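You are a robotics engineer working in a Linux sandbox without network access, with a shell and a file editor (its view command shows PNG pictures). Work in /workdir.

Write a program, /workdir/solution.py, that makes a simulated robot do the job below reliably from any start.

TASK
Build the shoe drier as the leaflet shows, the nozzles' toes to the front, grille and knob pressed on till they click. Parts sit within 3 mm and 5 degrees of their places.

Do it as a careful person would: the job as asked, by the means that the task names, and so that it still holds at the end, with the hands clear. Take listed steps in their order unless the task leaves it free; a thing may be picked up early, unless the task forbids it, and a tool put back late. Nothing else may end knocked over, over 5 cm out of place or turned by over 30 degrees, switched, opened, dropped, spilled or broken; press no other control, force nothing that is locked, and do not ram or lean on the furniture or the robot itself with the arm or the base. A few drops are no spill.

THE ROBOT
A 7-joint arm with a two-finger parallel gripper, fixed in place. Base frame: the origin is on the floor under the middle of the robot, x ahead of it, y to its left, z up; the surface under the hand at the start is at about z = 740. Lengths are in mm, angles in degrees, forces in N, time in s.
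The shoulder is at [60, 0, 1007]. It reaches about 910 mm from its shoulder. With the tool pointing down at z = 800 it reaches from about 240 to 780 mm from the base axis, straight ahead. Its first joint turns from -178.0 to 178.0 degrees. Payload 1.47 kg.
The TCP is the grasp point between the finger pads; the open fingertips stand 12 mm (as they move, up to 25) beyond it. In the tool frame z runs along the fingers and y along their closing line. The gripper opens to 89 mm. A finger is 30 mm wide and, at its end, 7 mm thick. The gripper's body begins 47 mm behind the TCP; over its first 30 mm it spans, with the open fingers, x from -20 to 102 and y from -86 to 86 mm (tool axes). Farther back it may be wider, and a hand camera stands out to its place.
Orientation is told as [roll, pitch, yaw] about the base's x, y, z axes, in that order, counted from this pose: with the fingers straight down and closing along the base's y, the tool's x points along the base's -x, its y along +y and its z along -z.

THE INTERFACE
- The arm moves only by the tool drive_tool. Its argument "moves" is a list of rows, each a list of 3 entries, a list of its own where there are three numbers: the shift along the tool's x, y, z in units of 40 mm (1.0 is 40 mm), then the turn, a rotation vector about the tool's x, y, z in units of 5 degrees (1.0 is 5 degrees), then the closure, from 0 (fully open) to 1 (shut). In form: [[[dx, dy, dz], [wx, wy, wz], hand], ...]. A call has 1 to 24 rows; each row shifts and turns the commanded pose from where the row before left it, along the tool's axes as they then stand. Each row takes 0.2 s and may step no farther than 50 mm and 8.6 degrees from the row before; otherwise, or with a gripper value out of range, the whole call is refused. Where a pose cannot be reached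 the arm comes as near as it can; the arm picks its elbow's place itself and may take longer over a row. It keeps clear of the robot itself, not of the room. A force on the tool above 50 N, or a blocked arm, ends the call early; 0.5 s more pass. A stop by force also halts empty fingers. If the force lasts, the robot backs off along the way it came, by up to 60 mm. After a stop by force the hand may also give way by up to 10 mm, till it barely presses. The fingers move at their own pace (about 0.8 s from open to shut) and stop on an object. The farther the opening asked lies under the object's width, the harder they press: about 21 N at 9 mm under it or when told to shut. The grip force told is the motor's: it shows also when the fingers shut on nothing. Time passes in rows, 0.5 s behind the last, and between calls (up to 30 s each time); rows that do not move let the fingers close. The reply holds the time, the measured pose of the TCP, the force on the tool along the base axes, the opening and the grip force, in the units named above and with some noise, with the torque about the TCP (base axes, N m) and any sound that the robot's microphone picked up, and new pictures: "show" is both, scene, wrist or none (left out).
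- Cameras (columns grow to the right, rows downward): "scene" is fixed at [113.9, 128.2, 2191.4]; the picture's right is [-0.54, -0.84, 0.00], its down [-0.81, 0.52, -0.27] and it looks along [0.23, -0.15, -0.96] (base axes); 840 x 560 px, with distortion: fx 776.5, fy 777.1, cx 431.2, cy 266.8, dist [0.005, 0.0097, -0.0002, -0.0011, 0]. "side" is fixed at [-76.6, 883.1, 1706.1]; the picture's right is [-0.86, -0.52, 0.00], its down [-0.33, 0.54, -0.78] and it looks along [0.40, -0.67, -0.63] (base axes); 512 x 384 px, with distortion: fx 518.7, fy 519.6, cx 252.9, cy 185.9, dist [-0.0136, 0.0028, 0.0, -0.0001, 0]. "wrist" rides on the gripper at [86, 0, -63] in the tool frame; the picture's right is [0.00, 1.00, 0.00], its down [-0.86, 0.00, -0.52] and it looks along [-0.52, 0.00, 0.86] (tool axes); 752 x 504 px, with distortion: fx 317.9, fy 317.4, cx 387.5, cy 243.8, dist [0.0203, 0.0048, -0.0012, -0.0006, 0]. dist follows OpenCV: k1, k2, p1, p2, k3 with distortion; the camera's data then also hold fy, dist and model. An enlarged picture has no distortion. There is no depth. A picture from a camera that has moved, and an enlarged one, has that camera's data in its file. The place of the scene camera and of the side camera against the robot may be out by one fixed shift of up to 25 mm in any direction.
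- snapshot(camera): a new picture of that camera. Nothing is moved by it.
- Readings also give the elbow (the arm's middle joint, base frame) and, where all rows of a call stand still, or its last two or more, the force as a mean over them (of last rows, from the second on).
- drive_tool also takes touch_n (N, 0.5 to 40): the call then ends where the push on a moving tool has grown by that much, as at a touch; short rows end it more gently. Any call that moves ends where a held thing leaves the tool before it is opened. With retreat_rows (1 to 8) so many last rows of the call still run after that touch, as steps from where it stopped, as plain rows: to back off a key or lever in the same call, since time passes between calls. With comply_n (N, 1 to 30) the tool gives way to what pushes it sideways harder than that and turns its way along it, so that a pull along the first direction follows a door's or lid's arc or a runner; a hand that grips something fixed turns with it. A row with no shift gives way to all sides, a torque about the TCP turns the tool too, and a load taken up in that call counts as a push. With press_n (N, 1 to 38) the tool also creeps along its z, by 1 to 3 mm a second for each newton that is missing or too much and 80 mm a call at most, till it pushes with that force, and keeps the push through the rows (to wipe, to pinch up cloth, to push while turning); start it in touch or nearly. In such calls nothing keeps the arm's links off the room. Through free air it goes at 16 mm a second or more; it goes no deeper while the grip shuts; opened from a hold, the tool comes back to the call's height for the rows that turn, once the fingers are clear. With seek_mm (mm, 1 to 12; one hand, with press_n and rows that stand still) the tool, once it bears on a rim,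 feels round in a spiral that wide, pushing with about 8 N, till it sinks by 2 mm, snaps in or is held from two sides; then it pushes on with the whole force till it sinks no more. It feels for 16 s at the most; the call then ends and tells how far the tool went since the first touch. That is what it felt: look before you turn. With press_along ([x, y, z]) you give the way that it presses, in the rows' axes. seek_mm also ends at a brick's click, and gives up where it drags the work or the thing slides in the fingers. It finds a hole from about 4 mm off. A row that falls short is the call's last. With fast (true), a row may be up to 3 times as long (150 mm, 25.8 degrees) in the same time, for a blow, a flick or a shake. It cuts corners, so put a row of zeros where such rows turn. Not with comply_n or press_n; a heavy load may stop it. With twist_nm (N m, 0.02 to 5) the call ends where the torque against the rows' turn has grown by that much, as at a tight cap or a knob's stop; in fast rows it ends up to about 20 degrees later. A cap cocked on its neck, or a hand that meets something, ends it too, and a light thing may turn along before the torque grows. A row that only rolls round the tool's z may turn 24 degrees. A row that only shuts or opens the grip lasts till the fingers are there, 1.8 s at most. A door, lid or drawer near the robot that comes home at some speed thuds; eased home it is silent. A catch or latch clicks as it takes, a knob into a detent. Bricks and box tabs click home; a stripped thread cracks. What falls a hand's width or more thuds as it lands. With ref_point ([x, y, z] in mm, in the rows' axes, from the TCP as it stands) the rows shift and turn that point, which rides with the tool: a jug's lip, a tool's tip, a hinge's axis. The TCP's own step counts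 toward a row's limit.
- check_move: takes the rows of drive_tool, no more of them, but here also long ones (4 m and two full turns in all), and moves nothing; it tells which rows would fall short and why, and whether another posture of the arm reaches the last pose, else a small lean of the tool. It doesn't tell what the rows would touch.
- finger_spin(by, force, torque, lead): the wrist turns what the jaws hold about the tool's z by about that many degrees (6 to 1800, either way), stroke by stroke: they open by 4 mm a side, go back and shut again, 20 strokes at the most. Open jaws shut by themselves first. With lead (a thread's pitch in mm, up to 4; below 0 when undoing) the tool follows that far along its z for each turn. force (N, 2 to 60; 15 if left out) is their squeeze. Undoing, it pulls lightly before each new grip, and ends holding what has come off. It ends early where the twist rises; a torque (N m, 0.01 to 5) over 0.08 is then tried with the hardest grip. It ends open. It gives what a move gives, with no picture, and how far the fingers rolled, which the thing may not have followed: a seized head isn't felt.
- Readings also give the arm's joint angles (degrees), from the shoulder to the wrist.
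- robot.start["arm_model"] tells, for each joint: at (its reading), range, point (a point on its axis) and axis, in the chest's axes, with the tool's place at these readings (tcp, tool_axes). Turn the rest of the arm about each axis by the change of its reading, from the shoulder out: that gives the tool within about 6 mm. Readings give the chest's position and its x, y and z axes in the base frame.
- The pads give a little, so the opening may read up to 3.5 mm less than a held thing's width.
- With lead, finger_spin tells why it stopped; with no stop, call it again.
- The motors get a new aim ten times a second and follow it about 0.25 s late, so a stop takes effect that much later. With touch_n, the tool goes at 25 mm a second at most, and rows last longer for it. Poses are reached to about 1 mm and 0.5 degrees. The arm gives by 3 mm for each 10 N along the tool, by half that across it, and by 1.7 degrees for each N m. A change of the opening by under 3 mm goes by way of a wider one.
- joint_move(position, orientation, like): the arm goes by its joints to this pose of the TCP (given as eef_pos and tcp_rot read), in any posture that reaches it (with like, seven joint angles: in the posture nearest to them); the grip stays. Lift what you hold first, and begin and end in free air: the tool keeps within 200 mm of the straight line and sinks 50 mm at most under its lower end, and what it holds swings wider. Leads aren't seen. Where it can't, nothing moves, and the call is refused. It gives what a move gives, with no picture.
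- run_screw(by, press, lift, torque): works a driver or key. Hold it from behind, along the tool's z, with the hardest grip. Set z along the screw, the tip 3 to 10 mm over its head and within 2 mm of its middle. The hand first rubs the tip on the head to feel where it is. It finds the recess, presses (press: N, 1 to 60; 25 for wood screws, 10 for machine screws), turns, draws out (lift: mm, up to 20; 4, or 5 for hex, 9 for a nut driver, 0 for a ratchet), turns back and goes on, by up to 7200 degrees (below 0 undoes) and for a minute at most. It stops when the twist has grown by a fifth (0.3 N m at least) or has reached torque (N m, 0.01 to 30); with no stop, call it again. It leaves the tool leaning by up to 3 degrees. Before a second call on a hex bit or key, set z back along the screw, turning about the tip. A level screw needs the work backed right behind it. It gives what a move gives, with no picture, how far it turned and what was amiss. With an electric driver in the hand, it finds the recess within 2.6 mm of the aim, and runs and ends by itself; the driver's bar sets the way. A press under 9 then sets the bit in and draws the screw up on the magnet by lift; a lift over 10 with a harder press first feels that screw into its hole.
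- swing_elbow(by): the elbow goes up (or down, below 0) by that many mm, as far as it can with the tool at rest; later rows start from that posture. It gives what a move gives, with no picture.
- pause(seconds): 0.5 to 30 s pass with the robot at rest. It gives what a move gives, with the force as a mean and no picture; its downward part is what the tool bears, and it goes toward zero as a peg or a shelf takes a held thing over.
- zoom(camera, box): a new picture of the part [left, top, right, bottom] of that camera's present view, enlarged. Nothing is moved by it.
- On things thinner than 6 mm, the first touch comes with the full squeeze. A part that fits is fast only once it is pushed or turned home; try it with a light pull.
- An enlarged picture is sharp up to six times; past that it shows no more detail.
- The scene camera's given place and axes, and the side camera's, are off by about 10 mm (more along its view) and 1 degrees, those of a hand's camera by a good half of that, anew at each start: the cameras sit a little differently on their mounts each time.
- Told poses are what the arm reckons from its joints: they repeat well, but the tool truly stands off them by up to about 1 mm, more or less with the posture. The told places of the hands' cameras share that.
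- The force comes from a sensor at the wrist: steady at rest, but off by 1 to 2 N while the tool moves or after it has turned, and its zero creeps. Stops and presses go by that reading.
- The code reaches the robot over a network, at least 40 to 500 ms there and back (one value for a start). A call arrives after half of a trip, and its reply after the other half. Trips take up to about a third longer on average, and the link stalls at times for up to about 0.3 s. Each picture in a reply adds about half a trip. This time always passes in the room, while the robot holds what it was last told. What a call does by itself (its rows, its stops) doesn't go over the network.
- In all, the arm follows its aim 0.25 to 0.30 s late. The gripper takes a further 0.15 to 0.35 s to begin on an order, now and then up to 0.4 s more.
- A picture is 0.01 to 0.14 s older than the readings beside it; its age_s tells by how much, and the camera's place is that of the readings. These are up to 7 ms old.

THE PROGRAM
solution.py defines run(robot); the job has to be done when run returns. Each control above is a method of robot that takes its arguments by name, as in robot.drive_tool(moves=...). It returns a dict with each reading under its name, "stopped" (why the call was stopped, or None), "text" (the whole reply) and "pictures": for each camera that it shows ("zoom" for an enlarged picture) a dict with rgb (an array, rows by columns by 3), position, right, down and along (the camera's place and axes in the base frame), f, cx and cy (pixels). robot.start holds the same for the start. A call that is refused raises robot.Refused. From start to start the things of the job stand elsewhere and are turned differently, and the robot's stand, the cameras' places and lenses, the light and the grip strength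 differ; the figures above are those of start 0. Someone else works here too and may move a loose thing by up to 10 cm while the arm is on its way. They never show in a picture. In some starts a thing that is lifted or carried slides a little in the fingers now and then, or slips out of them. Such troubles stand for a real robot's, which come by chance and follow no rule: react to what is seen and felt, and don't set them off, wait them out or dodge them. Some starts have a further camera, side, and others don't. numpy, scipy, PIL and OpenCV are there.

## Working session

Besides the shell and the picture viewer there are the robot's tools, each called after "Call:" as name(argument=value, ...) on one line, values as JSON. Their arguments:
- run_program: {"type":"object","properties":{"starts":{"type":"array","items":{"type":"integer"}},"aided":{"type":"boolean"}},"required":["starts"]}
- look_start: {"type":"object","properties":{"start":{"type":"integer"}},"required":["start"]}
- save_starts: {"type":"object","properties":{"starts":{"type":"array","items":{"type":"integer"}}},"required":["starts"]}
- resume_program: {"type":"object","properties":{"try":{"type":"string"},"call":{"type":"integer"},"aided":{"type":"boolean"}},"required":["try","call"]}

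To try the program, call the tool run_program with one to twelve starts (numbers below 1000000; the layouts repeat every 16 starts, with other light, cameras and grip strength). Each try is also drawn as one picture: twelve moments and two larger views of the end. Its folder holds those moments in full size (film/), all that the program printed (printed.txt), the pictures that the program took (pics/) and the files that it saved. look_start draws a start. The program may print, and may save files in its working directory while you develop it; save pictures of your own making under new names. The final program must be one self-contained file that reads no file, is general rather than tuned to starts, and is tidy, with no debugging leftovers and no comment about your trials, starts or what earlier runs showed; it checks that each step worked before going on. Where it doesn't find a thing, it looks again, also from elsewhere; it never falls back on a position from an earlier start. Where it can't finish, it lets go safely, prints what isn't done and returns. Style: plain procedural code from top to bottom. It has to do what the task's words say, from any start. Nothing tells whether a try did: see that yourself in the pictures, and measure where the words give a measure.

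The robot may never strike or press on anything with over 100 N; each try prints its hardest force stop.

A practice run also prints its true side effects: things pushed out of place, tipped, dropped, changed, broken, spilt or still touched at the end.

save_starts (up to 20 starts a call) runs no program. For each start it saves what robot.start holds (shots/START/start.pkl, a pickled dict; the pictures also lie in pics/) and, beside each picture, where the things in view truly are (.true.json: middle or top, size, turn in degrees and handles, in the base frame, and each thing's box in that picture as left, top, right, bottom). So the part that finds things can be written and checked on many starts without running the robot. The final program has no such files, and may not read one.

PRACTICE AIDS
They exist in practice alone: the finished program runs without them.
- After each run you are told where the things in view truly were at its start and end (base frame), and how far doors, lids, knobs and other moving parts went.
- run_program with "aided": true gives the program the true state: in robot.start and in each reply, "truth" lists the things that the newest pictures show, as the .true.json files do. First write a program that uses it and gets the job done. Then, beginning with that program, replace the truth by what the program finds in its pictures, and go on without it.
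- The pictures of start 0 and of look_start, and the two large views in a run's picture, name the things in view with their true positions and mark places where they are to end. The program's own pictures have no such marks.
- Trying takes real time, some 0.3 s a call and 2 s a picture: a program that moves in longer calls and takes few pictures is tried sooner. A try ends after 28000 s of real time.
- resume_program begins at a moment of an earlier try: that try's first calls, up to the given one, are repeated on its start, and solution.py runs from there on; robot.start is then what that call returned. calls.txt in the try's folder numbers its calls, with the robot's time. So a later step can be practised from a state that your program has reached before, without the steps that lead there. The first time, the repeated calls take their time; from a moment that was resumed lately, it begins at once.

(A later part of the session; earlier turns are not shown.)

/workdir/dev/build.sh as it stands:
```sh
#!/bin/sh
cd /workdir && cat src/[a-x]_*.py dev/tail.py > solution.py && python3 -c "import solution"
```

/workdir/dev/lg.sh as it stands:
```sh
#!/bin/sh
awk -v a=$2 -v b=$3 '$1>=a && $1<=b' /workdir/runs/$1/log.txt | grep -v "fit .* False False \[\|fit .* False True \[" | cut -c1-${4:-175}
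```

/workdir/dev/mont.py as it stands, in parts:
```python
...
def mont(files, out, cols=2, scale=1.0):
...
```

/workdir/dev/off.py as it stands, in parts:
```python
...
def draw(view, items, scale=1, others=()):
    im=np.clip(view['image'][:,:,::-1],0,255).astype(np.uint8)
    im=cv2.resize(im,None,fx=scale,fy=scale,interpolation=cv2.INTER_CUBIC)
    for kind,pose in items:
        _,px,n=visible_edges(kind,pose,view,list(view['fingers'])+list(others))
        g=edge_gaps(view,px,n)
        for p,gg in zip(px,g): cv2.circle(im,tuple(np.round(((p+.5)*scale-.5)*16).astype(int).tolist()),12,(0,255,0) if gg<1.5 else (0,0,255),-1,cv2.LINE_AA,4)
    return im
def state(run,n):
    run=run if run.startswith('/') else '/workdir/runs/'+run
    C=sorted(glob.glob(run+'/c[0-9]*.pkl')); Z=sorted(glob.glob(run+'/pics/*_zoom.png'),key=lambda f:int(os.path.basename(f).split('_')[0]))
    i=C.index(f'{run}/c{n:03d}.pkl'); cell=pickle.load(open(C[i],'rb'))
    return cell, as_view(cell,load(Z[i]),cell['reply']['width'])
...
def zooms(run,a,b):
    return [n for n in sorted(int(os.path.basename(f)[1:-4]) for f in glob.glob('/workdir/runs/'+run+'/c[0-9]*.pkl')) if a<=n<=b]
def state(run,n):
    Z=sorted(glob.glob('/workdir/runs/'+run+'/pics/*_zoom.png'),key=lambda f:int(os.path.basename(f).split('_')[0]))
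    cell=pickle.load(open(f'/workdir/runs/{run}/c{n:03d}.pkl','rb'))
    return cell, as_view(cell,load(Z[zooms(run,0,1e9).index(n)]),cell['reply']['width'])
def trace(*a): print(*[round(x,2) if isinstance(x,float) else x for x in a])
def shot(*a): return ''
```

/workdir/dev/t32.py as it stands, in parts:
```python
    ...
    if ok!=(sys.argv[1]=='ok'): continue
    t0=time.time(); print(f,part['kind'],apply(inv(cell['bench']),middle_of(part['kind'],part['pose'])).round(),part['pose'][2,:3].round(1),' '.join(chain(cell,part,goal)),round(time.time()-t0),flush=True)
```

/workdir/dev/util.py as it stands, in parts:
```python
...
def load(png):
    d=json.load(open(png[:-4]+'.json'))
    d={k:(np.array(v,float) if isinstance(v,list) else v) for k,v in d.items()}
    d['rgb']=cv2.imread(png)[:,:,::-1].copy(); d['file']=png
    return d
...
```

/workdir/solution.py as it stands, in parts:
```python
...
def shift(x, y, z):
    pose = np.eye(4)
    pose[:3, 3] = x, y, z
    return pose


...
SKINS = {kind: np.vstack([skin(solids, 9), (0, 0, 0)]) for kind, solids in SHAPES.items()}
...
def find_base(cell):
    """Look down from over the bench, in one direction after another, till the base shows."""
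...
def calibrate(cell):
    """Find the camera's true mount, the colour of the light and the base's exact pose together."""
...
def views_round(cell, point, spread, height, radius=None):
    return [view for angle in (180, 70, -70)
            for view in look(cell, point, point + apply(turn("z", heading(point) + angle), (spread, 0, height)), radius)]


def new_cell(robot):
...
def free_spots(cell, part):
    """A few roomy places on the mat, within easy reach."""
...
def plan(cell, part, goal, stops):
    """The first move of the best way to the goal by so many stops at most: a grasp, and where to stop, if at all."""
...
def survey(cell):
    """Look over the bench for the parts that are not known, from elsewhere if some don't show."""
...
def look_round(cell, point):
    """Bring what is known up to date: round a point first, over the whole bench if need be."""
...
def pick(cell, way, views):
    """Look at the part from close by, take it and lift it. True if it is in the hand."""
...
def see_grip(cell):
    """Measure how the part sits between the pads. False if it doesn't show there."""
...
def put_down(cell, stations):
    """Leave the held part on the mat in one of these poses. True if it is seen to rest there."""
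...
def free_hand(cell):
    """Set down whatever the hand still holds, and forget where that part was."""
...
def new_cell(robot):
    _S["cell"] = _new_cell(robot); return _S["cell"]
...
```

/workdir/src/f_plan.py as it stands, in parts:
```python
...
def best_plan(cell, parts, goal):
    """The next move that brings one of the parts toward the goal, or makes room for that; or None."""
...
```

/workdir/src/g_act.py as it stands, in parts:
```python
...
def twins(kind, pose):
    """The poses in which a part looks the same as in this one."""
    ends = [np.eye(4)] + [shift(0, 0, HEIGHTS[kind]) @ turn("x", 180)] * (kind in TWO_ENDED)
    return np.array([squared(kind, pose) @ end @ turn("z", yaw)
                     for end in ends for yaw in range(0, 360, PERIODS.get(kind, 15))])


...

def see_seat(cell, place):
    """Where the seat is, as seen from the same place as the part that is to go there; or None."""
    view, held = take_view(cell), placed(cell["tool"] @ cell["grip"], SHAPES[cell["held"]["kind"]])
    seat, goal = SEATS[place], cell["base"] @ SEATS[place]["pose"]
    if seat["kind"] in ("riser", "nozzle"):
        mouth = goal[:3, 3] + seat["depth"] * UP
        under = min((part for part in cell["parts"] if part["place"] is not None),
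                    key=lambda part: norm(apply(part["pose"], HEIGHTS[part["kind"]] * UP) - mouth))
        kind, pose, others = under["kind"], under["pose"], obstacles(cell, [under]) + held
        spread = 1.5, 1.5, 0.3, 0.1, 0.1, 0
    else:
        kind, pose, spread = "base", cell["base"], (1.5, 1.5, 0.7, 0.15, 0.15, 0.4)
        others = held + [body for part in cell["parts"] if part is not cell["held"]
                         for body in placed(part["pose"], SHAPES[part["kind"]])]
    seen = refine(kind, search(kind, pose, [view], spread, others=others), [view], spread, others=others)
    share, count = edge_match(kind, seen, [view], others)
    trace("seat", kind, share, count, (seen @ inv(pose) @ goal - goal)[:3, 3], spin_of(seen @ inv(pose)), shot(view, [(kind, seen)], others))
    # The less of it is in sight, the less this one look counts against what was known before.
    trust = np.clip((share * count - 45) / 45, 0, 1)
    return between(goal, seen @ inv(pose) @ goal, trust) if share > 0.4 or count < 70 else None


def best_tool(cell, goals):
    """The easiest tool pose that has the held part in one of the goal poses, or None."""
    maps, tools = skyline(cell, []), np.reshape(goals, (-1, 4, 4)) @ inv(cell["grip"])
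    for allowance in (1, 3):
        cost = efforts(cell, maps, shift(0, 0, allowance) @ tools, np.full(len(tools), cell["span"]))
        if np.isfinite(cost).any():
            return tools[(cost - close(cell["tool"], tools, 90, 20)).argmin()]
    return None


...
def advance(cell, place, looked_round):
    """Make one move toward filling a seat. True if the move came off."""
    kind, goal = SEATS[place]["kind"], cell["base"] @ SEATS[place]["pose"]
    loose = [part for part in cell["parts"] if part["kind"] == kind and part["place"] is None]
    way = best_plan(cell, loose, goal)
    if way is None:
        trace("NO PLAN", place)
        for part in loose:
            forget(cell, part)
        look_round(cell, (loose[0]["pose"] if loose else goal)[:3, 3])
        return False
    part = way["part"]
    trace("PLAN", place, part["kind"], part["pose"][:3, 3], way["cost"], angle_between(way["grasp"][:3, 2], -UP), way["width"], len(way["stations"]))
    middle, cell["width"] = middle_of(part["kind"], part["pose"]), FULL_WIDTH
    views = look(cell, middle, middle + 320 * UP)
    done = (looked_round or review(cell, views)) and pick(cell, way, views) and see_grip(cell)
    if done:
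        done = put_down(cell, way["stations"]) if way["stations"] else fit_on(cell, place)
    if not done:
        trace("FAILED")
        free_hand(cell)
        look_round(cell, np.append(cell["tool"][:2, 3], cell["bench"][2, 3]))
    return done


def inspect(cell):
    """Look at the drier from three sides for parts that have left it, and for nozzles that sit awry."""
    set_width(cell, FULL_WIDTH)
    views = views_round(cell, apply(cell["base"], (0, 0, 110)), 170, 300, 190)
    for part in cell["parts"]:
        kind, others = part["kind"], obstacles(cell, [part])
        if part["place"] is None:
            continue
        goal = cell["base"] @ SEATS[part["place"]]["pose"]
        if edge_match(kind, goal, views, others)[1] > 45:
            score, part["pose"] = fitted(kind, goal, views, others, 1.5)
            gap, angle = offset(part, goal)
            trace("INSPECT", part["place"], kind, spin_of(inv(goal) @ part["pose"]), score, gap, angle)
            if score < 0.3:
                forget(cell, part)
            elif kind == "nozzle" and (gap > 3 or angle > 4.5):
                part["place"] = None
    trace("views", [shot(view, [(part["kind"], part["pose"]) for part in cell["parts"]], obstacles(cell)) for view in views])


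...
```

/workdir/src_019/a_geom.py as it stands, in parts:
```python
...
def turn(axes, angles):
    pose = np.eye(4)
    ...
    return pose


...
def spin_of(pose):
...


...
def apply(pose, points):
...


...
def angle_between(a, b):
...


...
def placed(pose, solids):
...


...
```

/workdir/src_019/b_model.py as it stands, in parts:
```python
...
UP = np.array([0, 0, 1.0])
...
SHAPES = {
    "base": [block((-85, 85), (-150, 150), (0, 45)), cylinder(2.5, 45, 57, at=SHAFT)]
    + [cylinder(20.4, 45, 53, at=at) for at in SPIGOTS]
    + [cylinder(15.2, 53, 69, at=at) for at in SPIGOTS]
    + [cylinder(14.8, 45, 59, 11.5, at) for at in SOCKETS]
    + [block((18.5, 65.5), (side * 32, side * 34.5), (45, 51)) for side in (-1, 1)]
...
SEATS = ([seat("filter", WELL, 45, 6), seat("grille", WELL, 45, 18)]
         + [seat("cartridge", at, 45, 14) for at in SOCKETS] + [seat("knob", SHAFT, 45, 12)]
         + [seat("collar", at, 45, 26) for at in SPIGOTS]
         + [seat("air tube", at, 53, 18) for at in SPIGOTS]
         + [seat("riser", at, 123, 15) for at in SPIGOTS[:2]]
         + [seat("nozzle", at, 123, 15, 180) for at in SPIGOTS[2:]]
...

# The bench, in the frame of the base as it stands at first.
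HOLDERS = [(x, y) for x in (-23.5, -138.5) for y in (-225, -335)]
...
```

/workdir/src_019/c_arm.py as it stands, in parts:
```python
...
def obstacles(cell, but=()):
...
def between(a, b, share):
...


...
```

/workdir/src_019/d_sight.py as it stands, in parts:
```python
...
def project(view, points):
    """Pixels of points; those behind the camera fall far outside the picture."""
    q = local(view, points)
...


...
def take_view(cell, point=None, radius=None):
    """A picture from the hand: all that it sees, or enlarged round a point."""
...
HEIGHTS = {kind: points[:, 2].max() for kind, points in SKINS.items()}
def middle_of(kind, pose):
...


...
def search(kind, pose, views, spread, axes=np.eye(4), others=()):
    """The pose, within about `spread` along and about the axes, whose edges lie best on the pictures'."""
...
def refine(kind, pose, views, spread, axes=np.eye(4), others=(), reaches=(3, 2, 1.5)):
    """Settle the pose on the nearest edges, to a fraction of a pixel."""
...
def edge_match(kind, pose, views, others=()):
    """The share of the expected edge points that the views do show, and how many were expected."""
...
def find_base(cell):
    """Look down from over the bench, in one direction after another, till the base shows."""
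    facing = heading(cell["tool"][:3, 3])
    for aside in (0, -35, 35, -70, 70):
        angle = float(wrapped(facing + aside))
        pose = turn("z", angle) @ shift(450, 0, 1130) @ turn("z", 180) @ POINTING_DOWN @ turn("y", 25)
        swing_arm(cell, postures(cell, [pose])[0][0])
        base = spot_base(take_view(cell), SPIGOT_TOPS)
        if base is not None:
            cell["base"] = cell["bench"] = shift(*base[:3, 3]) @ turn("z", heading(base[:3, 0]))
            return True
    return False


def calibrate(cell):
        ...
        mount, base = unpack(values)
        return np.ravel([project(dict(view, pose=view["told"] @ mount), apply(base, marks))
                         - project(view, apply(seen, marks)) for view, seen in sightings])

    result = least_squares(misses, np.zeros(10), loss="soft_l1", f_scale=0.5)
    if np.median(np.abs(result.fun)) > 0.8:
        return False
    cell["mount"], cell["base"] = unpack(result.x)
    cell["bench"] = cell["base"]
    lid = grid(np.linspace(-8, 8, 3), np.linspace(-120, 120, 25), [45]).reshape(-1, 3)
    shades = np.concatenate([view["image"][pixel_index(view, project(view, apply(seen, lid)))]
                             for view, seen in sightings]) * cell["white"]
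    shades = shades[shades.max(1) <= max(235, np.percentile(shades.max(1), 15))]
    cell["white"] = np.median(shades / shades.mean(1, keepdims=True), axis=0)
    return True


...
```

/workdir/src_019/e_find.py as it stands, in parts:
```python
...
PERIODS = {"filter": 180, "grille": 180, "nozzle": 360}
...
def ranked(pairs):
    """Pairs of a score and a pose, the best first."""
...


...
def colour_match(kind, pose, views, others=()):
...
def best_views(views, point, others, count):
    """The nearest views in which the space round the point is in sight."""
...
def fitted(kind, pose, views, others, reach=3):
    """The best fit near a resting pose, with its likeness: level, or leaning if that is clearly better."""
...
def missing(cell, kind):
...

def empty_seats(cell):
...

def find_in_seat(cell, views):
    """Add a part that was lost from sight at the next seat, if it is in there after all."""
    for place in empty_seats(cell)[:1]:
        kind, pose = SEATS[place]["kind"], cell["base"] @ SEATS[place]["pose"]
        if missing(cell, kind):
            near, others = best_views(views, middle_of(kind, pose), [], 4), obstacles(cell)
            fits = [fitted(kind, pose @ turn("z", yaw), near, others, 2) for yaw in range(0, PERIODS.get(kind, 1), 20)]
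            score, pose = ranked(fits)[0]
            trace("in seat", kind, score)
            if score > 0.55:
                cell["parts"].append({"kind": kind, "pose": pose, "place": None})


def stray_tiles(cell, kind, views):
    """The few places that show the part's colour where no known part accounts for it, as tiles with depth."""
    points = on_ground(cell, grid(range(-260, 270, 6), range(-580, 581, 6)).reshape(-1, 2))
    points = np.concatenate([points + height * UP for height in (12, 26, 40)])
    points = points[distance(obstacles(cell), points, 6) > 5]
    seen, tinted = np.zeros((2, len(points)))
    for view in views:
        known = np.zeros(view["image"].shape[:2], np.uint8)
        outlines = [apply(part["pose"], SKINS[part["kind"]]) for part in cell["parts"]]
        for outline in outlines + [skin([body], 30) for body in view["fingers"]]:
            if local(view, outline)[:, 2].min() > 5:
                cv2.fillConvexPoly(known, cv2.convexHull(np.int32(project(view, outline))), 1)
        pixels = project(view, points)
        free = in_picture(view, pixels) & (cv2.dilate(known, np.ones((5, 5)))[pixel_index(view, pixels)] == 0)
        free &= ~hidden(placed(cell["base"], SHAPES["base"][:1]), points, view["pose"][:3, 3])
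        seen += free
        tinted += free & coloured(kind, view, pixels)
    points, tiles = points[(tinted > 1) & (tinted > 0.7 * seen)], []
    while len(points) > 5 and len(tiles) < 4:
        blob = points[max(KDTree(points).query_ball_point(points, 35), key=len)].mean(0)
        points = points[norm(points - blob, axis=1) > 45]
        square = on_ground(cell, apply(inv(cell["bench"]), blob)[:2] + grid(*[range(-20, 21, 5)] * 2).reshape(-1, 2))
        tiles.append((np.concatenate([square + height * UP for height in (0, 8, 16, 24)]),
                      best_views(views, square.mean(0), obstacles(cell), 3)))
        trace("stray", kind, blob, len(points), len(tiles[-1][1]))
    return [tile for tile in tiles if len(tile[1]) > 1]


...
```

```bash
cd /workdir; for r in 019_start66 018_start43 018_start38 018_start39; do echo == $r; awk '/PLAN 18/{b=""} {b=b"\n"$0} /LEFT 18/{print b}' runs/$r/log.txt | cut -c1-150 | tail -10; done;  sh dev/lg.sh 019_start66 187 205 170 | grep -v " fit "
```

```text
== 019_start66

632  995.6 PLAN 18 nozzle [491.83 330.4  749.87] 0.01 0.00 False
640 1005.9 see nozzle 0.94 [-0.59 -0.5  -0.  ] 0.00 s105.jpg
644 1012.6 closed 35.20 36 [-0.24  0.27 -0.36] [-0.02 -0.09  0.06] [0.20 0.10 0.60] 24.20
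646 1014.5 grip nozzle [0.71 0.71 0.68 0.64] [-0.14  0.6   0.09] [ 0.04 -0.   -0.43] s106.jpg
650 1020.3 grip nozzle [0.54 0.50 0.47 0.45 0.50 0.40 0.34 0.28] [ 0.17 -0.28 -0.11] [ 0.81 -0.22  0.33] s107.jpg
651 1020.3 seat riser 0.79 126 [-0.94 -0.19 -0.31] [-0.03  0.02 -0.  ] s108.jpg
653 1027.2 lowered [ 0.34 -1.01 -0.75] [-0.50 -0.10 3.70] False
656 1030.9 see nozzle 0.93 [ 0.46 -0.75 -0.  ] 0.00 s109.jpg
656 1030.9 LEFT 18 0.87 2.72
== 018_start43

550  844.6 PLAN 18 nozzle [ 490.06 -185.96  749.96] 1.15 0.00 False
558  857.6 see nozzle 0.95 [-1.27 -1.18 -0.  ] 0.00 s093.jpg
562  864.9 closed 34.70 36 [ 0.51 -0.28 -0.47] [0.   0.2  0.05] [0.00 -0.10 0.10] 26.90
564  866.8 grip nozzle [0.90 0.88 0.89] [-0.39  0.46  0.03] [ 0.59 -0.08 -1.49] s094.jpg
568  874.7 grip nozzle [0.87 0.89 0.83] [0.23 0.07 1.81] [-0.19  2.38 -0.53] s095.jpg
569  874.7 seat riser 0.89 125 [-0.19 -0.38 -0.47] [-0.05 -0.02 -0.  ] s096.jpg
571  881.4 lowered [-0.29 -0.11 -0.16] [-0.50 0.00 4.00] False
574  885.0 see nozzle 0.98 [ 0.73 -0.09 -0.  ] 0.00 s097.jpg
574  885.0 LEFT 18 0.74 2.10
== 018_start38

731 1056.0 PLAN 18 nozzle [454.44 330.73 749.48] 0.14 0.00 False
739 1065.8 see nozzle 0.89 [-0.71  0.9  -0.  ] 0.00 s112.jpg
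743 1072.1 closed 34.80 36 [-0.05  0.5  -0.06] [ 0.1  -0.    0.17] [0.10 -0.20 0.40] 27.40
745 1074.1 grip nozzle [0.93 0.97 0.91] [-1.29  0.07  1.21] [ 0.12  1.28 -0.1 ] s113.jpg
749 1081.2 grip nozzle [0.95 0.91 0.90] [-0.01  0.08  0.05] [-0.18 -0.08  0.76] s114.jpg
750 1081.2 seat riser 0.91 123 [-0.71 -0.67  0.12] [-0.   -0.04  0.  ] s115.jpg
752 1087.2 lowered [ 0.31  0.17 -1.53] [0.00 -0.30 2.30] False
755 1090.0 see nozzle 0.96 [ 1.68  0.31 -0.  ] 0.00 s116.jpg
755 1090.0 LEFT 18 1.71 1.24
== 018_start39

585  946.9 PLAN 18 nozzle [ 475.88 -283.14  749.9 ] 1.02 0.00 False
593  959.4 see nozzle 0.89 [-0.9  -0.31 -0.  ] 0.00 s106.jpg
597  966.4 closed 35.20 36 [ 0.46 -0.79  0.13] [ 0.   -0.1  -0.05] [-0.10 -0.40 0.40] 25.40
599  968.6 grip nozzle [0.90 0.90 0.86] [-1.6  -0.6  -0.04] [-0.07 -1.34 -0.35] s107.jpg
603  974.9 grip nozzle [0.87 0.81 0.80] [-0.44  0.15  0.41] [-0.37 -0.07  0.44] s108.jpg
604  974.9 seat riser 0.92 113 [-0.27  0.56 -0.23] [-0.09  0.04 -0.  ] s109.jpg
606  981.8 lowered [ 0.47 -0.42 -0.84] [-0.80 0.30 3.70] False
609  985.3 see nozzle 0.98 [ 1.16 -0.34 -0.  ] 0.00 s110.jpg
609  985.3 LEFT 18 1.21 1.61
187  293.7 seat base 1.00 130 [ 0.59  0.28 -0.18] [ 0.03  0.07 -0.06] s012.jpg
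189  298.8 lowered [ 0.41 -0.62  7.04] [-0.20 0.00 0.30] True
192  301.8 grip filter [0.99 0.97 0.94] [0.01 0.   0.01] [-0.14  0.05 -0.12] s013.jpg
193  301.8 seat base 1.00 128 [0.8  0.34 0.09] [ 0.    0.01 -0.03] s014.jpg
195  307.4 lowered [ 0.75 -0.08 -0.36] [-0.40 -0.10 3.70] False
198  311.0 see filter 0.98 [-0.06 -0.51  0.  ] 0.00 s015.jpg
198  311.0 LEFT 0 0.52 0.05
198  311.0 PLAN 1 grille [486.06 180.47 750.96] 3.31 0.00 False
```

```bash
cd /workdir/dev; cat > t33.py <<'E'
import off
from off import *
run='019_start62'; S=[state(run,n) for n in zooms(run,78,89)]; cell=S[-1][0]; views=[v for c,v in S]
n=len(cell['parts']); find_in_seat(cell,views); p=cell['parts'][-1]; print(p, inv(cell['base']@SEATS[0]['pose'])@p['pose'])
print(edge_match('filter',p['pose'],views,obstacles(cell,[p])),colour_match('filter',p['pose'],views,obstacles(cell,[p])))
ims=[]
for v in views:
    im=draw(v,[('filter',p['pose'])],3,obstacles(cell,[p])); c=(project(v,p['pose'][:3,3])*3).astype(int); print(c)
    im=cv2.copyMakeBorder(im,600,600,600,600,0); c=np.clip(c,-300,np.array(im.shape[1::-1])-900)+600
    ims.append(im[c[1]-200:c[1]+200,c[0]-250:c[0]+250])
mont(ims,'o1.png',3,1)
E
python t33.py
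```

```text
in seat filter 0.85
{'kind': 'filter', 'pose': array([[  1.  ,  -0.06,  -0.05, 598.01],
       [  0.06,   1.  ,  -0.07, -44.89],
       [  0.05,   0.07,   1.  , 783.14],
       [  0.  ,   0.  ,   0.  ,   1.  ]]), 'place': None} [[  1.    -0.06  -0.05   3.56]
 [  0.05   1.    -0.07   4.85]
 [  0.05   0.07   1.   -11.64]
 [  0.     0.     0.     1.  ]]
(np.float64(0.9090909090909091), 33) 0.0
[2026 1585]
[1927 1193]
[2750  798]
```

View /workdir/dev/o1.png

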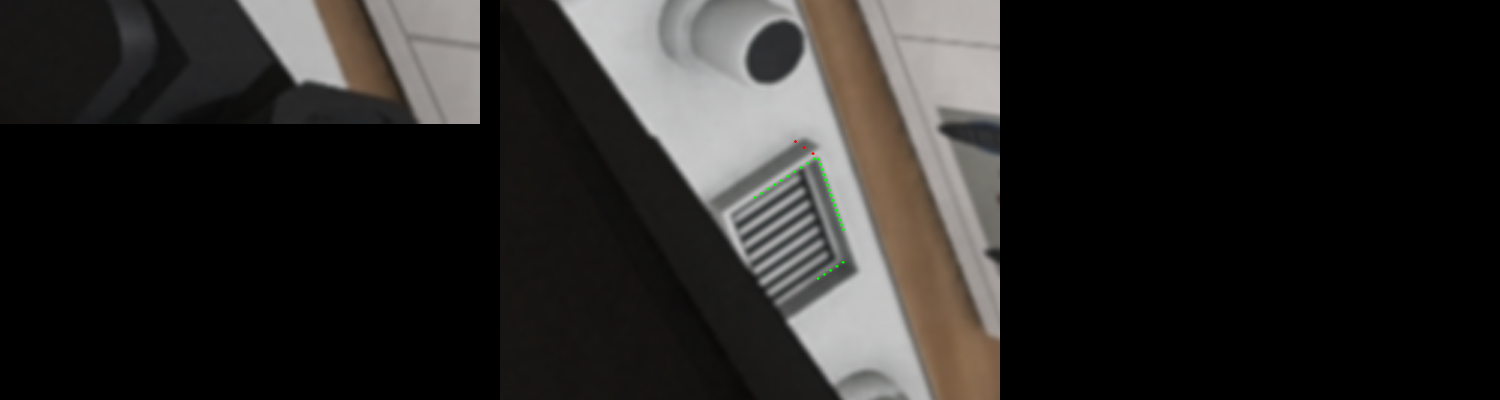

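```bash
cd /workdir; python - <<'E'
p='src/e_find.py'
s=open(p).read()
old=s[s.index("    for place in empty_seats(cell)[:1]:"):s.index("def stray_tiles")]
new='''    for place in empty_seats(cell)[:1]:
        kind, goal = SEATS[place]["kind"], cell["base"] @ SEATS[place]["pose"]
        near, others = best_views(views, middle_of(kind, goal), [], 4), obstacles(cell)
        if missing(cell, kind) and len(near) > 1:
            score, pose = ranked(fitted(kind, goal @ turn("z", yaw), near, others, 2)
                                 for yaw in range(0, PERIODS.get(kind, 1), 20))[0]
            trace("in seat", kind, score)
            if score > 0.55 and pose[2, 3] > goal[2, 3] - 3:
                cell["parts"].append({"kind": kind, "pose": pose, "place": None})


'''
open(p,'w').write(s.replace(old,new))
E
for r in 019_start59 018_start44; do echo == $r; awk '/PLAN 9 /{on=1} on' runs/$r/log.txt | grep " seat \|lowered\|LEFT" | cut -c11-130 | paste - - - | cut -c1-220; done
```

```text
== 019_start59
 seat base 0.95 128 [-0.09 -0.3   0.09] [-0.07 -0.1   0.08] s051.jpg	 lowered [ 0.41 -0.24 -0.1 ] [0.00 -0.10 0.20] True	 LEFT 9 0.72 0.00
 seat base 1.00 77 [ 0.95 -0.73  0.06] [ 0.23 -0.03  0.01] s056.jpg	 lowered [ 0.01 -0.35  0.13] [-0.70 0.20 4.60] False	 LEFT 10 0.74 0.00
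 seat base 0.93 130 [-0.54 -0.88 -0.33] [-0.02 -0.16  0.04] s061.jpg	 lowered [ 0.27 -0.18  0.31] [-0.20 -0.20 0.60] True	 LEFT 11 0.79 0.02
 seat base 1.00 97 [ 0.64 -0.43 -0.17] [-0.04 -0.09  0.01] s066.jpg	 lowered [0.61 0.26 0.2 ] [0.40 0.00 0.20] True	 LEFT 12 0.80 0.00
 seat air tube 0.91 127 [ 0.25 -0.29 -0.41] [-0.04  0.    0.  ] s071.jpg	 lowered [-0.03 -0.41  0.48] [-0.20 -0.10 0.60] True	 LEFT 13 0.49 0.00
 seat air tube 0.93 148 [-0.33  0.01  0.01] [0.   0.02 0.  ] s076.jpg	 lowered [-0.39  0.03 -0.08] [-0.90 -0.20 4.90] False	 LEFT 14 0.60 0.00
 seat air tube 0.90 136 [ 0.26 -0.39 -0.26] [-0. -0. -0.] s081.jpg	 lowered [-0.22  0.32 -0.75] [-0.60 -0.90 3.40] False	 LEFT 15 0.46 0.04
 seat air tube 0.91 137 [ 0.42 -0.25 -0.36] [-0.04 -0.03 -0.  ] s086.jpg	 lowered [-0.2  -0.64 -0.87] [-0.90 0.00 3.60] False	 LEFT 16 0.59 0.27
 seat riser 0.85 130 [ 0.26 -0.17  0.02] [-0.01 -0.02 -0.  ] s091.jpg	 lowered [ 0.23 -1.14 -1.14] [-0.20 -0.20 4.10] False	 LEFT 17 1.48 0.28
 seat riser 0.86 131 [-0.53 -0.09 -0.1 ] [-0.03  0.01  0.  ] s096.jpg	 lowered [-0.49  0.03 -0.94] [-0.50 0.20 3.20] False	 LEFT 18 0.15 0.09
== 018_start44
 seat base 0.99 111 [-0.49 -0.25 -0.1 ] [ 0.02  0.04 -0.05] s052.jpg	 lowered [-0.08  0.16 -0.12] [-1.50 -0.30 3.50] False	 LEFT 9 0.84 0.00
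 seat base 0.97 88 [ 0.93 -0.1   0.3 ] [-0.01 -0.06  0.01] s057.jpg	 lowered [ 0.5   0.6  -0.58] [-0.70 0.10 3.40] False	 LEFT 10 1.44 0.00
 seat base 0.97 129 [-0.51 -1.1  -0.25] [-0.14  0.   -0.01] s062.jpg	 lowered [0.15 0.78 0.03] [-0.30 -0.20 0.70] True	 LEFT 11 0.63 0.01
 seat base 0.92 78 [ 0.79 -0.7  -0.09] [-0.11  0.08 -0.01] s067.jpg	 lowered [0.96 0.51 0.04] [-0.20 0.10 0.10] True	 LEFT 12 1.01 0.00
 seat air tube 0.92 125 [ 0.56  0.35 -0.27] [-0.06 -0.03 -0.  ] s072.jpg	 lowered [ 0.6  -0.29 -0.07] [-2.00 -0.40 4.70] False	 LEFT 13 0.75 0.00
 lowered [ 0.99  0.35 -0.74] [-0.10 -0.20 0.20] True	 seat air tube 0.95 124 [ 1.95  0.2  -0.19] [0.1  0.04 0.  ] s081.jpg	 lowered [0.02 0.09 0.34] [0.30 0.10 0.40] True
 LEFT 14 0.29 0.00	 seat air tube 0.90 136 [ 0.1   0.46 -0.12] [-0.1  -0.03  0.  ] s086.jpg	 lowered [ 0.05 -0.18 -1.28] [-2.00 -0.80 3.90] False
 LEFT 15 0.98 0.37	 seat air tube 0.89 157 [1.04 0.41 0.13] [-0.06  0.05  0.  ] s091.jpg	 lowered [-0.13 -0.1  -1.48] [-0.70 0.10 2.60] False
 LEFT 16 1.37 0.02	 seat riser 0.95 116 [ 0.56 -0.39 -0.04] [-0.04  0.03 -0.  ] s096.jpg	 lowered [ 0.66  0.6  -1.73] [-0.60 -0.10 2.60] False
 LEFT 17 1.82 1.06	 seat riser 0.89 112 [-0.57  0.08 -0.09] [-0.07  0.05 -0.  ] s101.jpg	 lowered [-0.32  0.02 -1.98] [-0.10 0.00 1.60] False
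 LEFT 18 1.27 0.38		
```

```bash
cd /workdir; ls shots | head -3; f=$(ls shots/*/pics/*scene*.true.json | head -1); python - <<E
import json,glob
d=json.load(open("$f"))
T=d if isinstance(d,list) else d.get('things',d)
for t in T: print(str(t)[:200])
E
grep -h "GONE" runs/01[0-9]*/log.txt | awk '{print $4}' | sort | uniq -c; grep -h " seat base" runs/01[5-9]*/log.txt | awk '$5<0.7' | head
```

```text
0
1
10
{'name': 'drip collar', 'centre': [733.0, 285.0, 756.0], 'size': [54.0, 54.0, 16.0], 'yaw': 9.0, 'tilt': 19, 'foot_top_z': [739.0, 774.0], 'box': [166, 230, 196, 258]}
{'name': 'air tube', 'centre': [575.0, 411.0, 757.0], 'size': [36.0, 36.0, 85.0], 'yaw': -1.0, 'tilt': 90, 'foot_top_z': [732.0, 783.0], 'box': [135, 327, 187, 368]}
{'name': 'nozzle', 'centre': [450.0, -275.0, 784.0], 'size': [38.0, 68.0, 67.0], 'yaw': -90.0, 'tilt': 0, 'foot_top_z': [751.0, 818.0], 'box': [492, 191, 521, 215]}
{'name': 'drip collar', 'centre': [418.0, 317.0, 758.0], 'size': [54.0, 54.0, 16.0], 'yaw': -79.0, 'tilt': 0, 'foot_top_z': [750.0, 766.0], 'box': [231, 376, 263, 407]}
{'name': 'air tube', 'centre': [505.0, 394.0, 782.0], 'size': [36.0, 36.0, 85.0], 'yaw': -96.0, 'tilt': 0, 'foot_top_z': [740.0, 825.0], 'box': [166, 360, 199, 386]}
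{'name': 'nozzle', 'centre': [450.0, -385.0, 784.0], 'size': [38.0, 68.0, 67.0], 'yaw': -90.0, 'tilt': 0, 'foot_top_z': [751.0, 818.0], 'box': [538, 161, 568, 189]}
{'name': 'drip collar', 'centre': [666.0, 383.0, 753.0], 'size': [54.0, 54.0, 16.0], 'yaw': -148.0, 'tilt': 12, 'foot_top_z': [738.0, 769.0], 'box': [137, 285, 168, 315]}
{'name': 'air tube', 'centre': [602.0, 203.0, 792.0], 'size': [36.0, 36.0, 85.0], 'yaw': 100.0, 'tilt': 0, 'foot_top_z': [750.0, 835.0], 'box': [233, 257, 262, 287]}
{'name': 'riser tube', 'centre': [710.0, -290.0, 782.0], 'size': [36.0, 36.0, 65.0], 'yaw': -137.0, 'tilt': 0, 'foot_top_z': [750.0, 815.0], 'box': [429, 84, 448, 114]}
{'name': 'nozzle', 'centre': [565.0, -275.0, 784.0], 'size': [38.0, 68.0, 67.0], 'yaw': -90.0, 'tilt': 0, 'foot_top_z': [751.0, 818.0], 'box': [460, 144, 486, 171]}
{'name': 'drip collar', 'centre': [522.0, 177.0, 758.0], 'size': [54.0, 54.0, 16.0], 'yaw': -14.0, 'tilt': 0, 'foot_top_z': [750.0, 766.0], 'box': [270, 289, 300, 319]}
{'name': 'air tube', 'centre': [417.0, 244.0, 792.0], 'size': [36.0, 36.0, 85.0], 'yaw': 149.0, 'tilt': 0, 'foot_top_z': [750.0, 835.0], 'box': [264, 355, 292, 381]}
{'name': 'riser tube', 'centre': [440.0, -483.0, 772.0], 'size': [36.0, 36.0, 65.0], 'yaw': 128.0, 'tilt': 0, 'foot_top_z': [740.0, 805.0], 'box': [584, 144, 608, 172]}
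{'name': 'nozzle', 'centre': [565.0, -385.0, 784.0], 'size': [38.0, 68.0, 67.0], 'yaw': -90.0, 'tilt': 0, 'foot_top_z': [751.0, 818.0], 'box': [506, 116, 534, 142]}
{'name': 'charcoal cartridge', 'centre': [358.0, -288.0, 762.0], 'size': [22.0, 22.0, 44.0], 'yaw': -28.0, 'tilt': 0, 'foot_top_z': [740.0, 784.0], 'box': [531, 237, 545, 254]}
{'name': 'charcoal cartridge', 'centre': [456.0, -102.0, 772.0], 'size': [22.0, 22.0, 44.0], 'yaw': 51.0, 'tilt': 0, 'foot_top_z': [750.0, 794.0]}
      9 air
      3 collar
      3 filter
      5 grille
      3 knob
      3 nozzle
      9 riser
```

```bash
cd /workdir; python - <<'E'
import re,glob
p='src/g_act.py'
s=open(p).read()
old=s[s.index("def see_seat("):s.index("def best_tool(")]
new='''def see_seat(cell, place):
    """Where the seat is, as seen from the same place as the part that is to go there; or None."""
    view, held = take_view(cell), placed(cell["tool"] @ cell["grip"], SHAPES[cell["held"]["kind"]])
    seat, goal = SEATS[place], seat_pose(cell, place)
    if seat["kind"] in ("riser", "nozzle"):
        mouth = goal[:3, 3] + seat["depth"] * UP
        under = min((part for part in cell["parts"] if part["place"] is not None),
                    key=lambda part: norm(apply(part["pose"], HEIGHTS[part["kind"]] * UP) - mouth))
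        kind, pose, others = under["kind"], seat_pose(cell, under["place"]), obstacles(cell, [under]) + held
        # A tube has play; aiming between where it is and where it belongs keeps the stack straight.
        spread, weight = (1.5, 1.5, 0.3, 0.1, 0.1, 0), 0.6
    else:
        kind, pose, spread, weight = "base", cell["base"], (1.5, 1.5, 0.7, 0.15, 0.15, 0.4), 1
        others = held + [body for part in cell["parts"] if part is not cell["held"]
                         for body in placed(part["pose"], SHAPES[part["kind"]])]
    seen = refine(kind, search(kind, pose, [view], spread, others=others), [view], spread, others=others)
    share, count = edge_match(kind, seen, [view], others)
    trace("seat", kind, share, count, (seen @ inv(pose) @ goal - goal)[:3, 3], spin_of(seen @ inv(pose)), shot(view, [(kind, seen)], others))
    # The less of it is in sight, the less this one look counts against what was known before.
    weight *= np.clip((share * count - 45) / 45, 0, 1)
    return between(goal, seen @ inv(pose) @ goal, weight) if share > 0.4 or count < 70 else None


'''
s=s.replace(old,new)
s=s.replace('cell["base"] @ SEATS[place]["pose"]','seat_pose(cell, place)').replace('cell["base"] @ SEATS[part["place"]]["pose"]','seat_pose(cell, part["place"])')
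open(p,'w').write(s)
p='src/e_find.py'
s=open(p).read()
s=s.replace('cell["base"] @ SEATS[place]["pose"]','seat_pose(cell, place)')
s=s.replace('''def find_in_seat(''','''def seat_pose(cell, place):
    return cell["base"] @ SEATS[place]["pose"]


def find_in_seat(''')
open(p,'w').write(s)
for p in glob.glob('src/*.py'):
    s=open(p).read()
    s=s.replace('cell["base"] = cell["bench"] = ','cell["base"] = ').replace('    cell["bench"] = cell["base"]\n','').replace('cell["bench"]','cell["base"]').replace("# The bench, in the frame of the base as it stands at first.","# The bench, in the frame of the base.")
    open(p,'w').write(s)
E
sed -i "s/cell\['bench'\]/cell['base']/g" dev/t3[0-3].py; cat dev/t6.py; awk 'length>118 && !/trace\(/ {print FILENAME":"FNR": "length}' src/*.py
```

```text
from off import *
import off
off.trace=lambda *a: None
for s in map(int,sys.argv[1:]):
    cell=pickle.load(open(f'cell{s}.pkl','rb')); t0=time.time(); out=[]; cell['failed']=[]
    for i,st in enumerate(SEATS):
      for it in range(6):
        goal=cell['base']@st['pose']; P=[p for p in cell['parts'] if p['kind']==st['kind'] and p['place'] is None]
        best=best_plan(cell,P,goal)
        if best is None: out.append('FAIL'+st['kind']); P[0].update(pose=goal,place=i); break
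        k=best['part']['kind']; g=GRASPS[k]['poses'][best['grasp']]
        out.append(f"{k[:3]}:{best['cost']:.1f}"+(f"/p{angle_between(g[:3,2],-UP):.0f}w{GRASPS[k]['widths'][best['grasp']]:.0f}" if g[2,2]>-.999 else ''))
        if best['station'] is None: best['part'].update(pose=goal,place=i); break
        best['part'].update(pose=best['station']); out[-1]='>'+out[-1]+str(apply(inv(cell['base']),best['station'][:3,3]).round())
    print(s,round(time.time()-t0),' '.join(out))
src/c_arm.py:47: 119
src/d_sight.py:292: 119
src/d_sight.py:333: 121
src/f_plan.py:144: 119
src/f_plan.py:169: 122
src/f_plan.py:219: 123
src/g_act.py:235: 123
```

```bash
cd /workdir; cat > dev/t6.py <<'E'
from off import *
import off
off.trace=lambda *a: None
for s in map(int,sys.argv[1:]):
    cell=pickle.load(open(f'cell{s}.pkl','rb')); t0=time.time(); out=[]; cell['failed']=[]
    for i,st in enumerate(SEATS):
      for it in range(8):
        goal=cell['base']@st['pose']; P=[p for p in cell['parts'] if p['kind']==st['kind'] and p['place'] is None]
        w=best_plan(cell,P,goal)
        if w is None: out.append('FAIL'+st['kind']); P[0].update(pose=goal,place=i); break
        k=w['part']['kind']; g=w['grasp']
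        out.append(('X' if len(w['stations'])>1 else '')+f"{k[:3]}:{w['cost']:.0f}"+(f"/p{angle_between(g[:3,2],-UP):.0f}w{w['width']:.0f}" if g[2,2]>-.999 else ''))
        if not w['stations']: w['part'].update(pose=goal,place=i); break
        cell.update(held=w['part'],grip=inv(w['grasp']),span=w['width'])
        t=best_tool(cell,[twins(k,p) for p in w['stations']]); cell['held']=None
        w['part'].update(pose=t@cell['grip']); out[-1]='>'+out[-1]
    print(s,round(time.time()-t0),' '.join(out),flush=True)
E
cd dev; export OMP_NUM_THREADS=1; python t6.py 0 1 2 3 4 5 6 7 > d1.txt 2>&1 & python t6.py 8 9 10 11 12 13 14 15 > d2.txt 2>&1; wait; cat d1.txt d2.txt
```

```text
0 18 fil:1 gri:4 car:0 car:0 kno:1 col:2 col:2 col:4/p12w54 col:4/p24w54 air:8/p45w36 air:0 air:0 air:0 ris:0 ris:1/p12w36 noz:0 noz:0 noz:0 noz:0
1 19 fil:2/p12w61 gri:3 car:0 car:0 kno:1 col:2 col:2 col:4/p24w54 col:5/p12w54 air:0 air:0 air:0 air:1/p12w36 ris:0 ris:0 noz:0 noz:0 noz:0 noz:0
2 31 >Xfil:2/p23w40 fil:2/p12w39 gri:3 car:0 car:2/p12w21 kno:1 col:1 col:1 col:4/p24w54 col:6/p35w54 air:0 air:0 air:0 air:1/p12w36 ris:0 ris:0 noz:0 noz:0 noz:2/p12w36 >noz:23/p90w63 >noz:12/p49w75 noz:0
3 18 fil:1 gri:4/p12w76 car:0 car:1 kno:1 col:1 col:1 col:2 col:2/p12w54 air:0 air:0 air:0 air:0 ris:0 ris:6/p55w36 noz:0 noz:0 noz:0 noz:1
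4 18 fil:1 gri:3 car:0 car:0 kno:1 col:1 col:1 col:2/p12w54 col:2 air:8/p55w36 air:0 air:0 air:0 ris:0 ris:0 noz:0 noz:0 noz:0 noz:0
5 19 fil:2 gri:4 car:0 car:0 kno:1 col:2 col:1 col:2 col:3/p12w54 air:0 air:0 air:0 air:0 ris:0 ris:0 noz:0 noz:0 noz:0 noz:0
6 19 fil:1 gri:3 car:0 car:0 kno:1 col:1 col:1 col:2 col:2 air:0 air:0 air:0 air:1/p12w36 ris:0 ris:7/p55w36 noz:0 noz:0 noz:0 noz:2/p12w36
7 26 fil:1 gri:4 car:0 car:0 kno:1 col:1 col:2 col:2/p12w54 col:4/p24w54 air:0 air:0 air:0 air:2/p24w36 ris:0 >ris:11/p125w36 ris:5/p55w36 noz:0 noz:0 noz:1/p12w36 noz:1
8 19 fil:1/p12w39 gri:3 car:0 car:0 kno:1 col:1 col:2 col:2 col:2/p12w54 air:0 air:0 air:0 air:0 ris:0 ris:0 noz:0 noz:0 noz:0 noz:0
9 19 fil:1 gri:4 car:0 car:0 kno:1 col:1 col:1 col:2 col:2 air:0 air:0 air:0 air:0 ris:0 ris:0 noz:0 noz:0 noz:0 noz:0
10 18 fil:1 gri:4 car:0 car:1 kno:1 col:1 col:1 col:2 col:2 air:0 air:0 air:0 air:1 ris:1/p12w36 ris:6/p55w36 noz:0 noz:0 noz:0 noz:0
11 15 fil:1 gri:3 car:0 car:0 kno:1 col:1 col:1 col:2 col:2 air:5/p45w36 air:6/p55w36 air:0 air:0 ris:0 ris:0 noz:0 noz:0 noz:0 noz:1
12 26 fil:2 gri:3 car:0 car:0 kno:1 col:1 col:1 col:2 col:2 air:0 air:0 air:1/p12w36 air:1/p12w36 ris:0 >ris:11/p90w36 ris:6/p55w36 noz:0 noz:0 noz:0 noz:0
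13 19 fil:1 gri:3 car:0 car:1/p12w21 kno:1 col:1 col:1 col:2 col:4/p24w54 air:0 air:0 air:0 air:0 ris:0 ris:0 noz:0 noz:0 noz:0 noz:0
14 20 fil:1 gri:4 car:0 car:0 kno:1 col:1 col:2/p12w54 col:2/p12w54 col:3/p12w54 air:8/p125w36 air:0 air:0 air:0 ris:1/p12w36 ris:1/p12w36 noz:0 noz:0 noz:0 noz:0
15 19 fil:5/p24w39 gri:3 car:0 car:0 kno:1 col:1 col:1 col:2 col:7/p24w54 air:7/p35w36 air:0 air:0 air:0 ris:0 ris:0 noz:0 noz:0 noz:0 noz:0
```

```bash
cd /workdir; grep "fit cartridge l" runs/*/log.txt | cut -c1-160 | head; grep "PLAN [23] " runs/*/log.txt | awk '$(NF-1)>30' | cut -c1-160 | head; ls runs | tr '\n' ' '; head -30 dev/e3.py; head -20 dev/x2.py
```

```text
002_start0 004_start18 005_start16 006_start1 006_start15 006_start2 006_start4 007_start10 007_start11 007_start12 007_start13 007_start14 007_start3 007_start32 007_start5 007_start6 007_start7 007_start8 007_start9 008_start24 008_start25 009_start3 009_start6 010_start24 011_start24 012_start24 013_start17 013_start20 013_start23 013_start27 013_start31 013_start34 013_start35 013_start48 014_start21 014_start48 015_start19 015_start22 015_start26 015_start27 015_start28 015_start29 015_start30 015_start36 015_start40 015_start41 015_start47 015_start50 016_start2 017_start18 017_start2 017_start34 017_start50 018_start28 018_start33 018_start36 018_start37 018_start38 018_start39 018_start42 018_start43 018_start44 018_start45 018_start46 018_start50 019_start49 019_start51 019_start52 019_start54 019_start55 019_start56 019_start58 019_start59 019_start62 019_start63 019_start64 019_start66 020_start63 import pickle, time
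np.set_printoptions(precision=2, suppress=True, linewidth=160)
def zoom_cam(robot, name, P, half):
    d = robot.start['pictures'][name]; H,W = d['rgb'].shape[:2]
    q = np.array([d['right'],d['down'],d['along']]) @ (np.array(P,float)-d['position'])
    u,v = d['cx']+d['f']*q[0]/q[2], d['cy']+d['f']*q[1]/q[2]
    h = d['f']*half/q[2]; w=h*W/H
    u = min(max(u,w),W-w); v=min(max(v,h),H-h)
    return robot.zoom(camera=name, box=[int(u-w), int(v-h), int(u+w), int(v+h)])
def run(robot):
    t0=time.time()
    cell=new_cell(robot)
    print(find_base(cell), cell['base'][:3,3], heading(cell['base'][:3,0]))
    print(calibrate(cell), cell['base'][:3,3], heading(cell['base'][:3,0]), cell['mount'][:3,3], spin_of(cell['mount']), cell['white'])
    V=bench_views(cell); print(len(V), cell['reply']['time'], time.process_time(), t0, time.time())
    pickle.dump({k:v for k,v in cell.items() if k not in ('robot',)},open('cell.pkl','wb'))

def _run(robot):
    cell = new_cell(robot)
    if not (find_base(cell) and calibrate(cell)):
        return
    survey(cell)
    part = min([p for p in cell["parts"] if p["kind"] == "nozzle"], key=lambda p: p["pose"][0, 3] + p["pose"][1, 3])
    for x, z, pitch in ((5, 26, 0), (-9, 20, 0), (-12, 20, 0), (-8, 18, 30), (-13, 18, 30), (-10, 18, 45)):
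        height = z + 12 * np.cos(np.radians(pitch)) + 15.5 * np.sin(np.radians(abs(pitch)))
        grasp = shift(x, 0, height) @ pinch(36, -pitch, 30)
        if grasp[0, 2] < -0.01: grasp = shift(x, 0, height) @ pinch(36, pitch, 30)
        if pitch: grasp = grasp @ turn("z", 180)
        cell["width"] = 50
        if not travel(cell, backed(part["pose"] @ grasp, LIFT)): trace("no way"); continue
        view = take_view(cell, middle_of("nozzle", part["pose"]), 75)
        score, part["pose"] = fitted("nozzle", part["pose"], [view], obstacles(cell, [part]), 2)
        goal = part["pose"] @ grasp
        drive(cell, [goal], step=5, touch_n=6)
        set_width(cell, 20); stand(cell, 2)
        trace("TEST", x, z, pitch, score, cell["reply"]["width"])
```

```bash
cd /workdir; cat > dev/x3.py <<'E'

def _run(robot):
    cell = new_cell(robot)
    if not (find_base(cell) and calibrate(cell)):
        return
    survey(cell)
    done = []
    for kind, tilt in (("cartridge", 90), ("cartridge", 180), ("knob", 180), ("filter", 180), ("grille", 180)):
        part = [p for p in cell["parts"] if p["kind"] == kind and not any(p is d for d in done)][0]
        done.append(part)
        for it in range(4):
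            pose = turn("x", tilt) @ shift(0, 0, -HEIGHTS[kind] / 2)
            pose = shift(0, 0, -apply(pose, SKINS[kind])[:, 2].min()) @ pose
            goals = [shift(*free_spots(cell, part)[0]) @ turn("z", yaw) @ pose for yaw in (0, 90, 270)]
            for stops in (0, 1, 3):
                way, goal = min(((plan(cell, part, g, stops), g) for g in goals), key=lambda w: w[0]["cost"])
                if np.isfinite(way["cost"]): break
            trace("FLIP", kind, way["cost"], len(way["stations"]))
            if not np.isfinite(way["cost"]): break
            if not (pick(cell, way, []) and see_grip(cell) and put_down(cell, way["stations"] or [goal])):
                trace("FLIP FAILED"); free_hand(cell); look_round(cell, np.append(cell["tool"][:2, 3], 750)); break
            trace("views", [shot(v, []) for v in views_round(cell, middle_of(kind, part["pose"]), 110, 200, 50)])
            if not way["stations"]: break
    trace("FLIPPED", [(p["kind"], p["pose"][:3, 3], p["pose"][:3, 2]) for p in done])
    cell["parts"] = []
    take_view(cell)
    survey(cell)
    take_view(cell)
E
sh dev/build.sh; cat dev/x3.py >> solution.py
```

```text
(no output)
```

Call:
run_program(starts=[25])

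```text
start 25: the program ran to its end; ended at 807 s after 433 calls; force stops 0; side effects: none; picture: runs/021_start25/film.png
truly, at the start (base frame, mm): drip collar middle [377.0, 360.0, 758.0], turned -90.0 degrees; air tube middle [632.0, 192.0, 792.0], turned 63.0 degrees; nozzle middle [400.0, -225.0, 784.0], turned -90.0 degrees; drip collar middle [377.0, 272.0, 758.0], turned -90.0 degrees; air tube middle [408.0, 428.0, 782.0], turned -106.0 degrees; nozzle middle [400.0, -335.0, 784.0], turned -90.0 degrees; drip collar middle [673.0, 266.0, 758.0], turned 49.0 degrees; air tube middle [591.0, 271.0, 792.0], turned -103.0 degrees; riser tube middle [519.0, -408.0, 782.0], turned 151.0 degrees; nozzle middle [515.0, -225.0, 784.0], turned -90.0 degrees; drip collar middle [498.0, 261.0, 758.0], turned 153.0 degrees; air tube middle [616.0, 390.0, 792.0], turned -108.0 degrees; riser tube middle [587.0, -212.0, 782.0], turned 164.0 degrees; nozzle middle [515.0, -335.0, 784.0], turned -90.0 degrees; charcoal cartridge middle [521.0, 186.0, 772.0], turned 104.0 degrees; charcoal cartridge middle [633.0, -267.0, 772.0], turned -119.0 degrees
truly, at the end (base frame, mm): drip collar middle [377.0, 360.0, 758.0], turned -90.0 degrees; air tube middle [632.0, 191.0, 792.0], turned 63.0 degrees; nozzle middle [400.0, -225.0, 784.0], turned -90.0 degrees; drip collar middle [377.0, 272.0, 758.0], turned -90.0 degrees; air tube middle [408.0, 428.0, 782.0], turned -106.0 degrees; nozzle middle [400.0, -335.0, 784.0], turned -90.0 degrees; drip collar middle [673.0, 266.0, 758.0], turned 49.0 degrees; air tube middle [639.0, 229.0, 768.0], turned 78.0 degrees; riser tube middle [519.0, -408.0, 782.0], turned 151.0 degrees; nozzle middle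 [515.0, -225.0, 784.0], turned -90.0 degrees; drip collar middle [498.0, 261.0, 758.0], turned 153.0 degrees; air tube middle [616.0, 390.0, 792.0], turned -108.0 degrees; riser tube middle [587.0, -212.0, 782.0], turned 164.0 degrees; nozzle middle [515.0, -335.0, 784.0], turned -90.0 degrees; charcoal cartridge middle [521.0, 186.0, 772.0], turned 103.0 degrees; charcoal cartridge middle [483.0, 360.0, 761.0], turned 0.0 degrees
```

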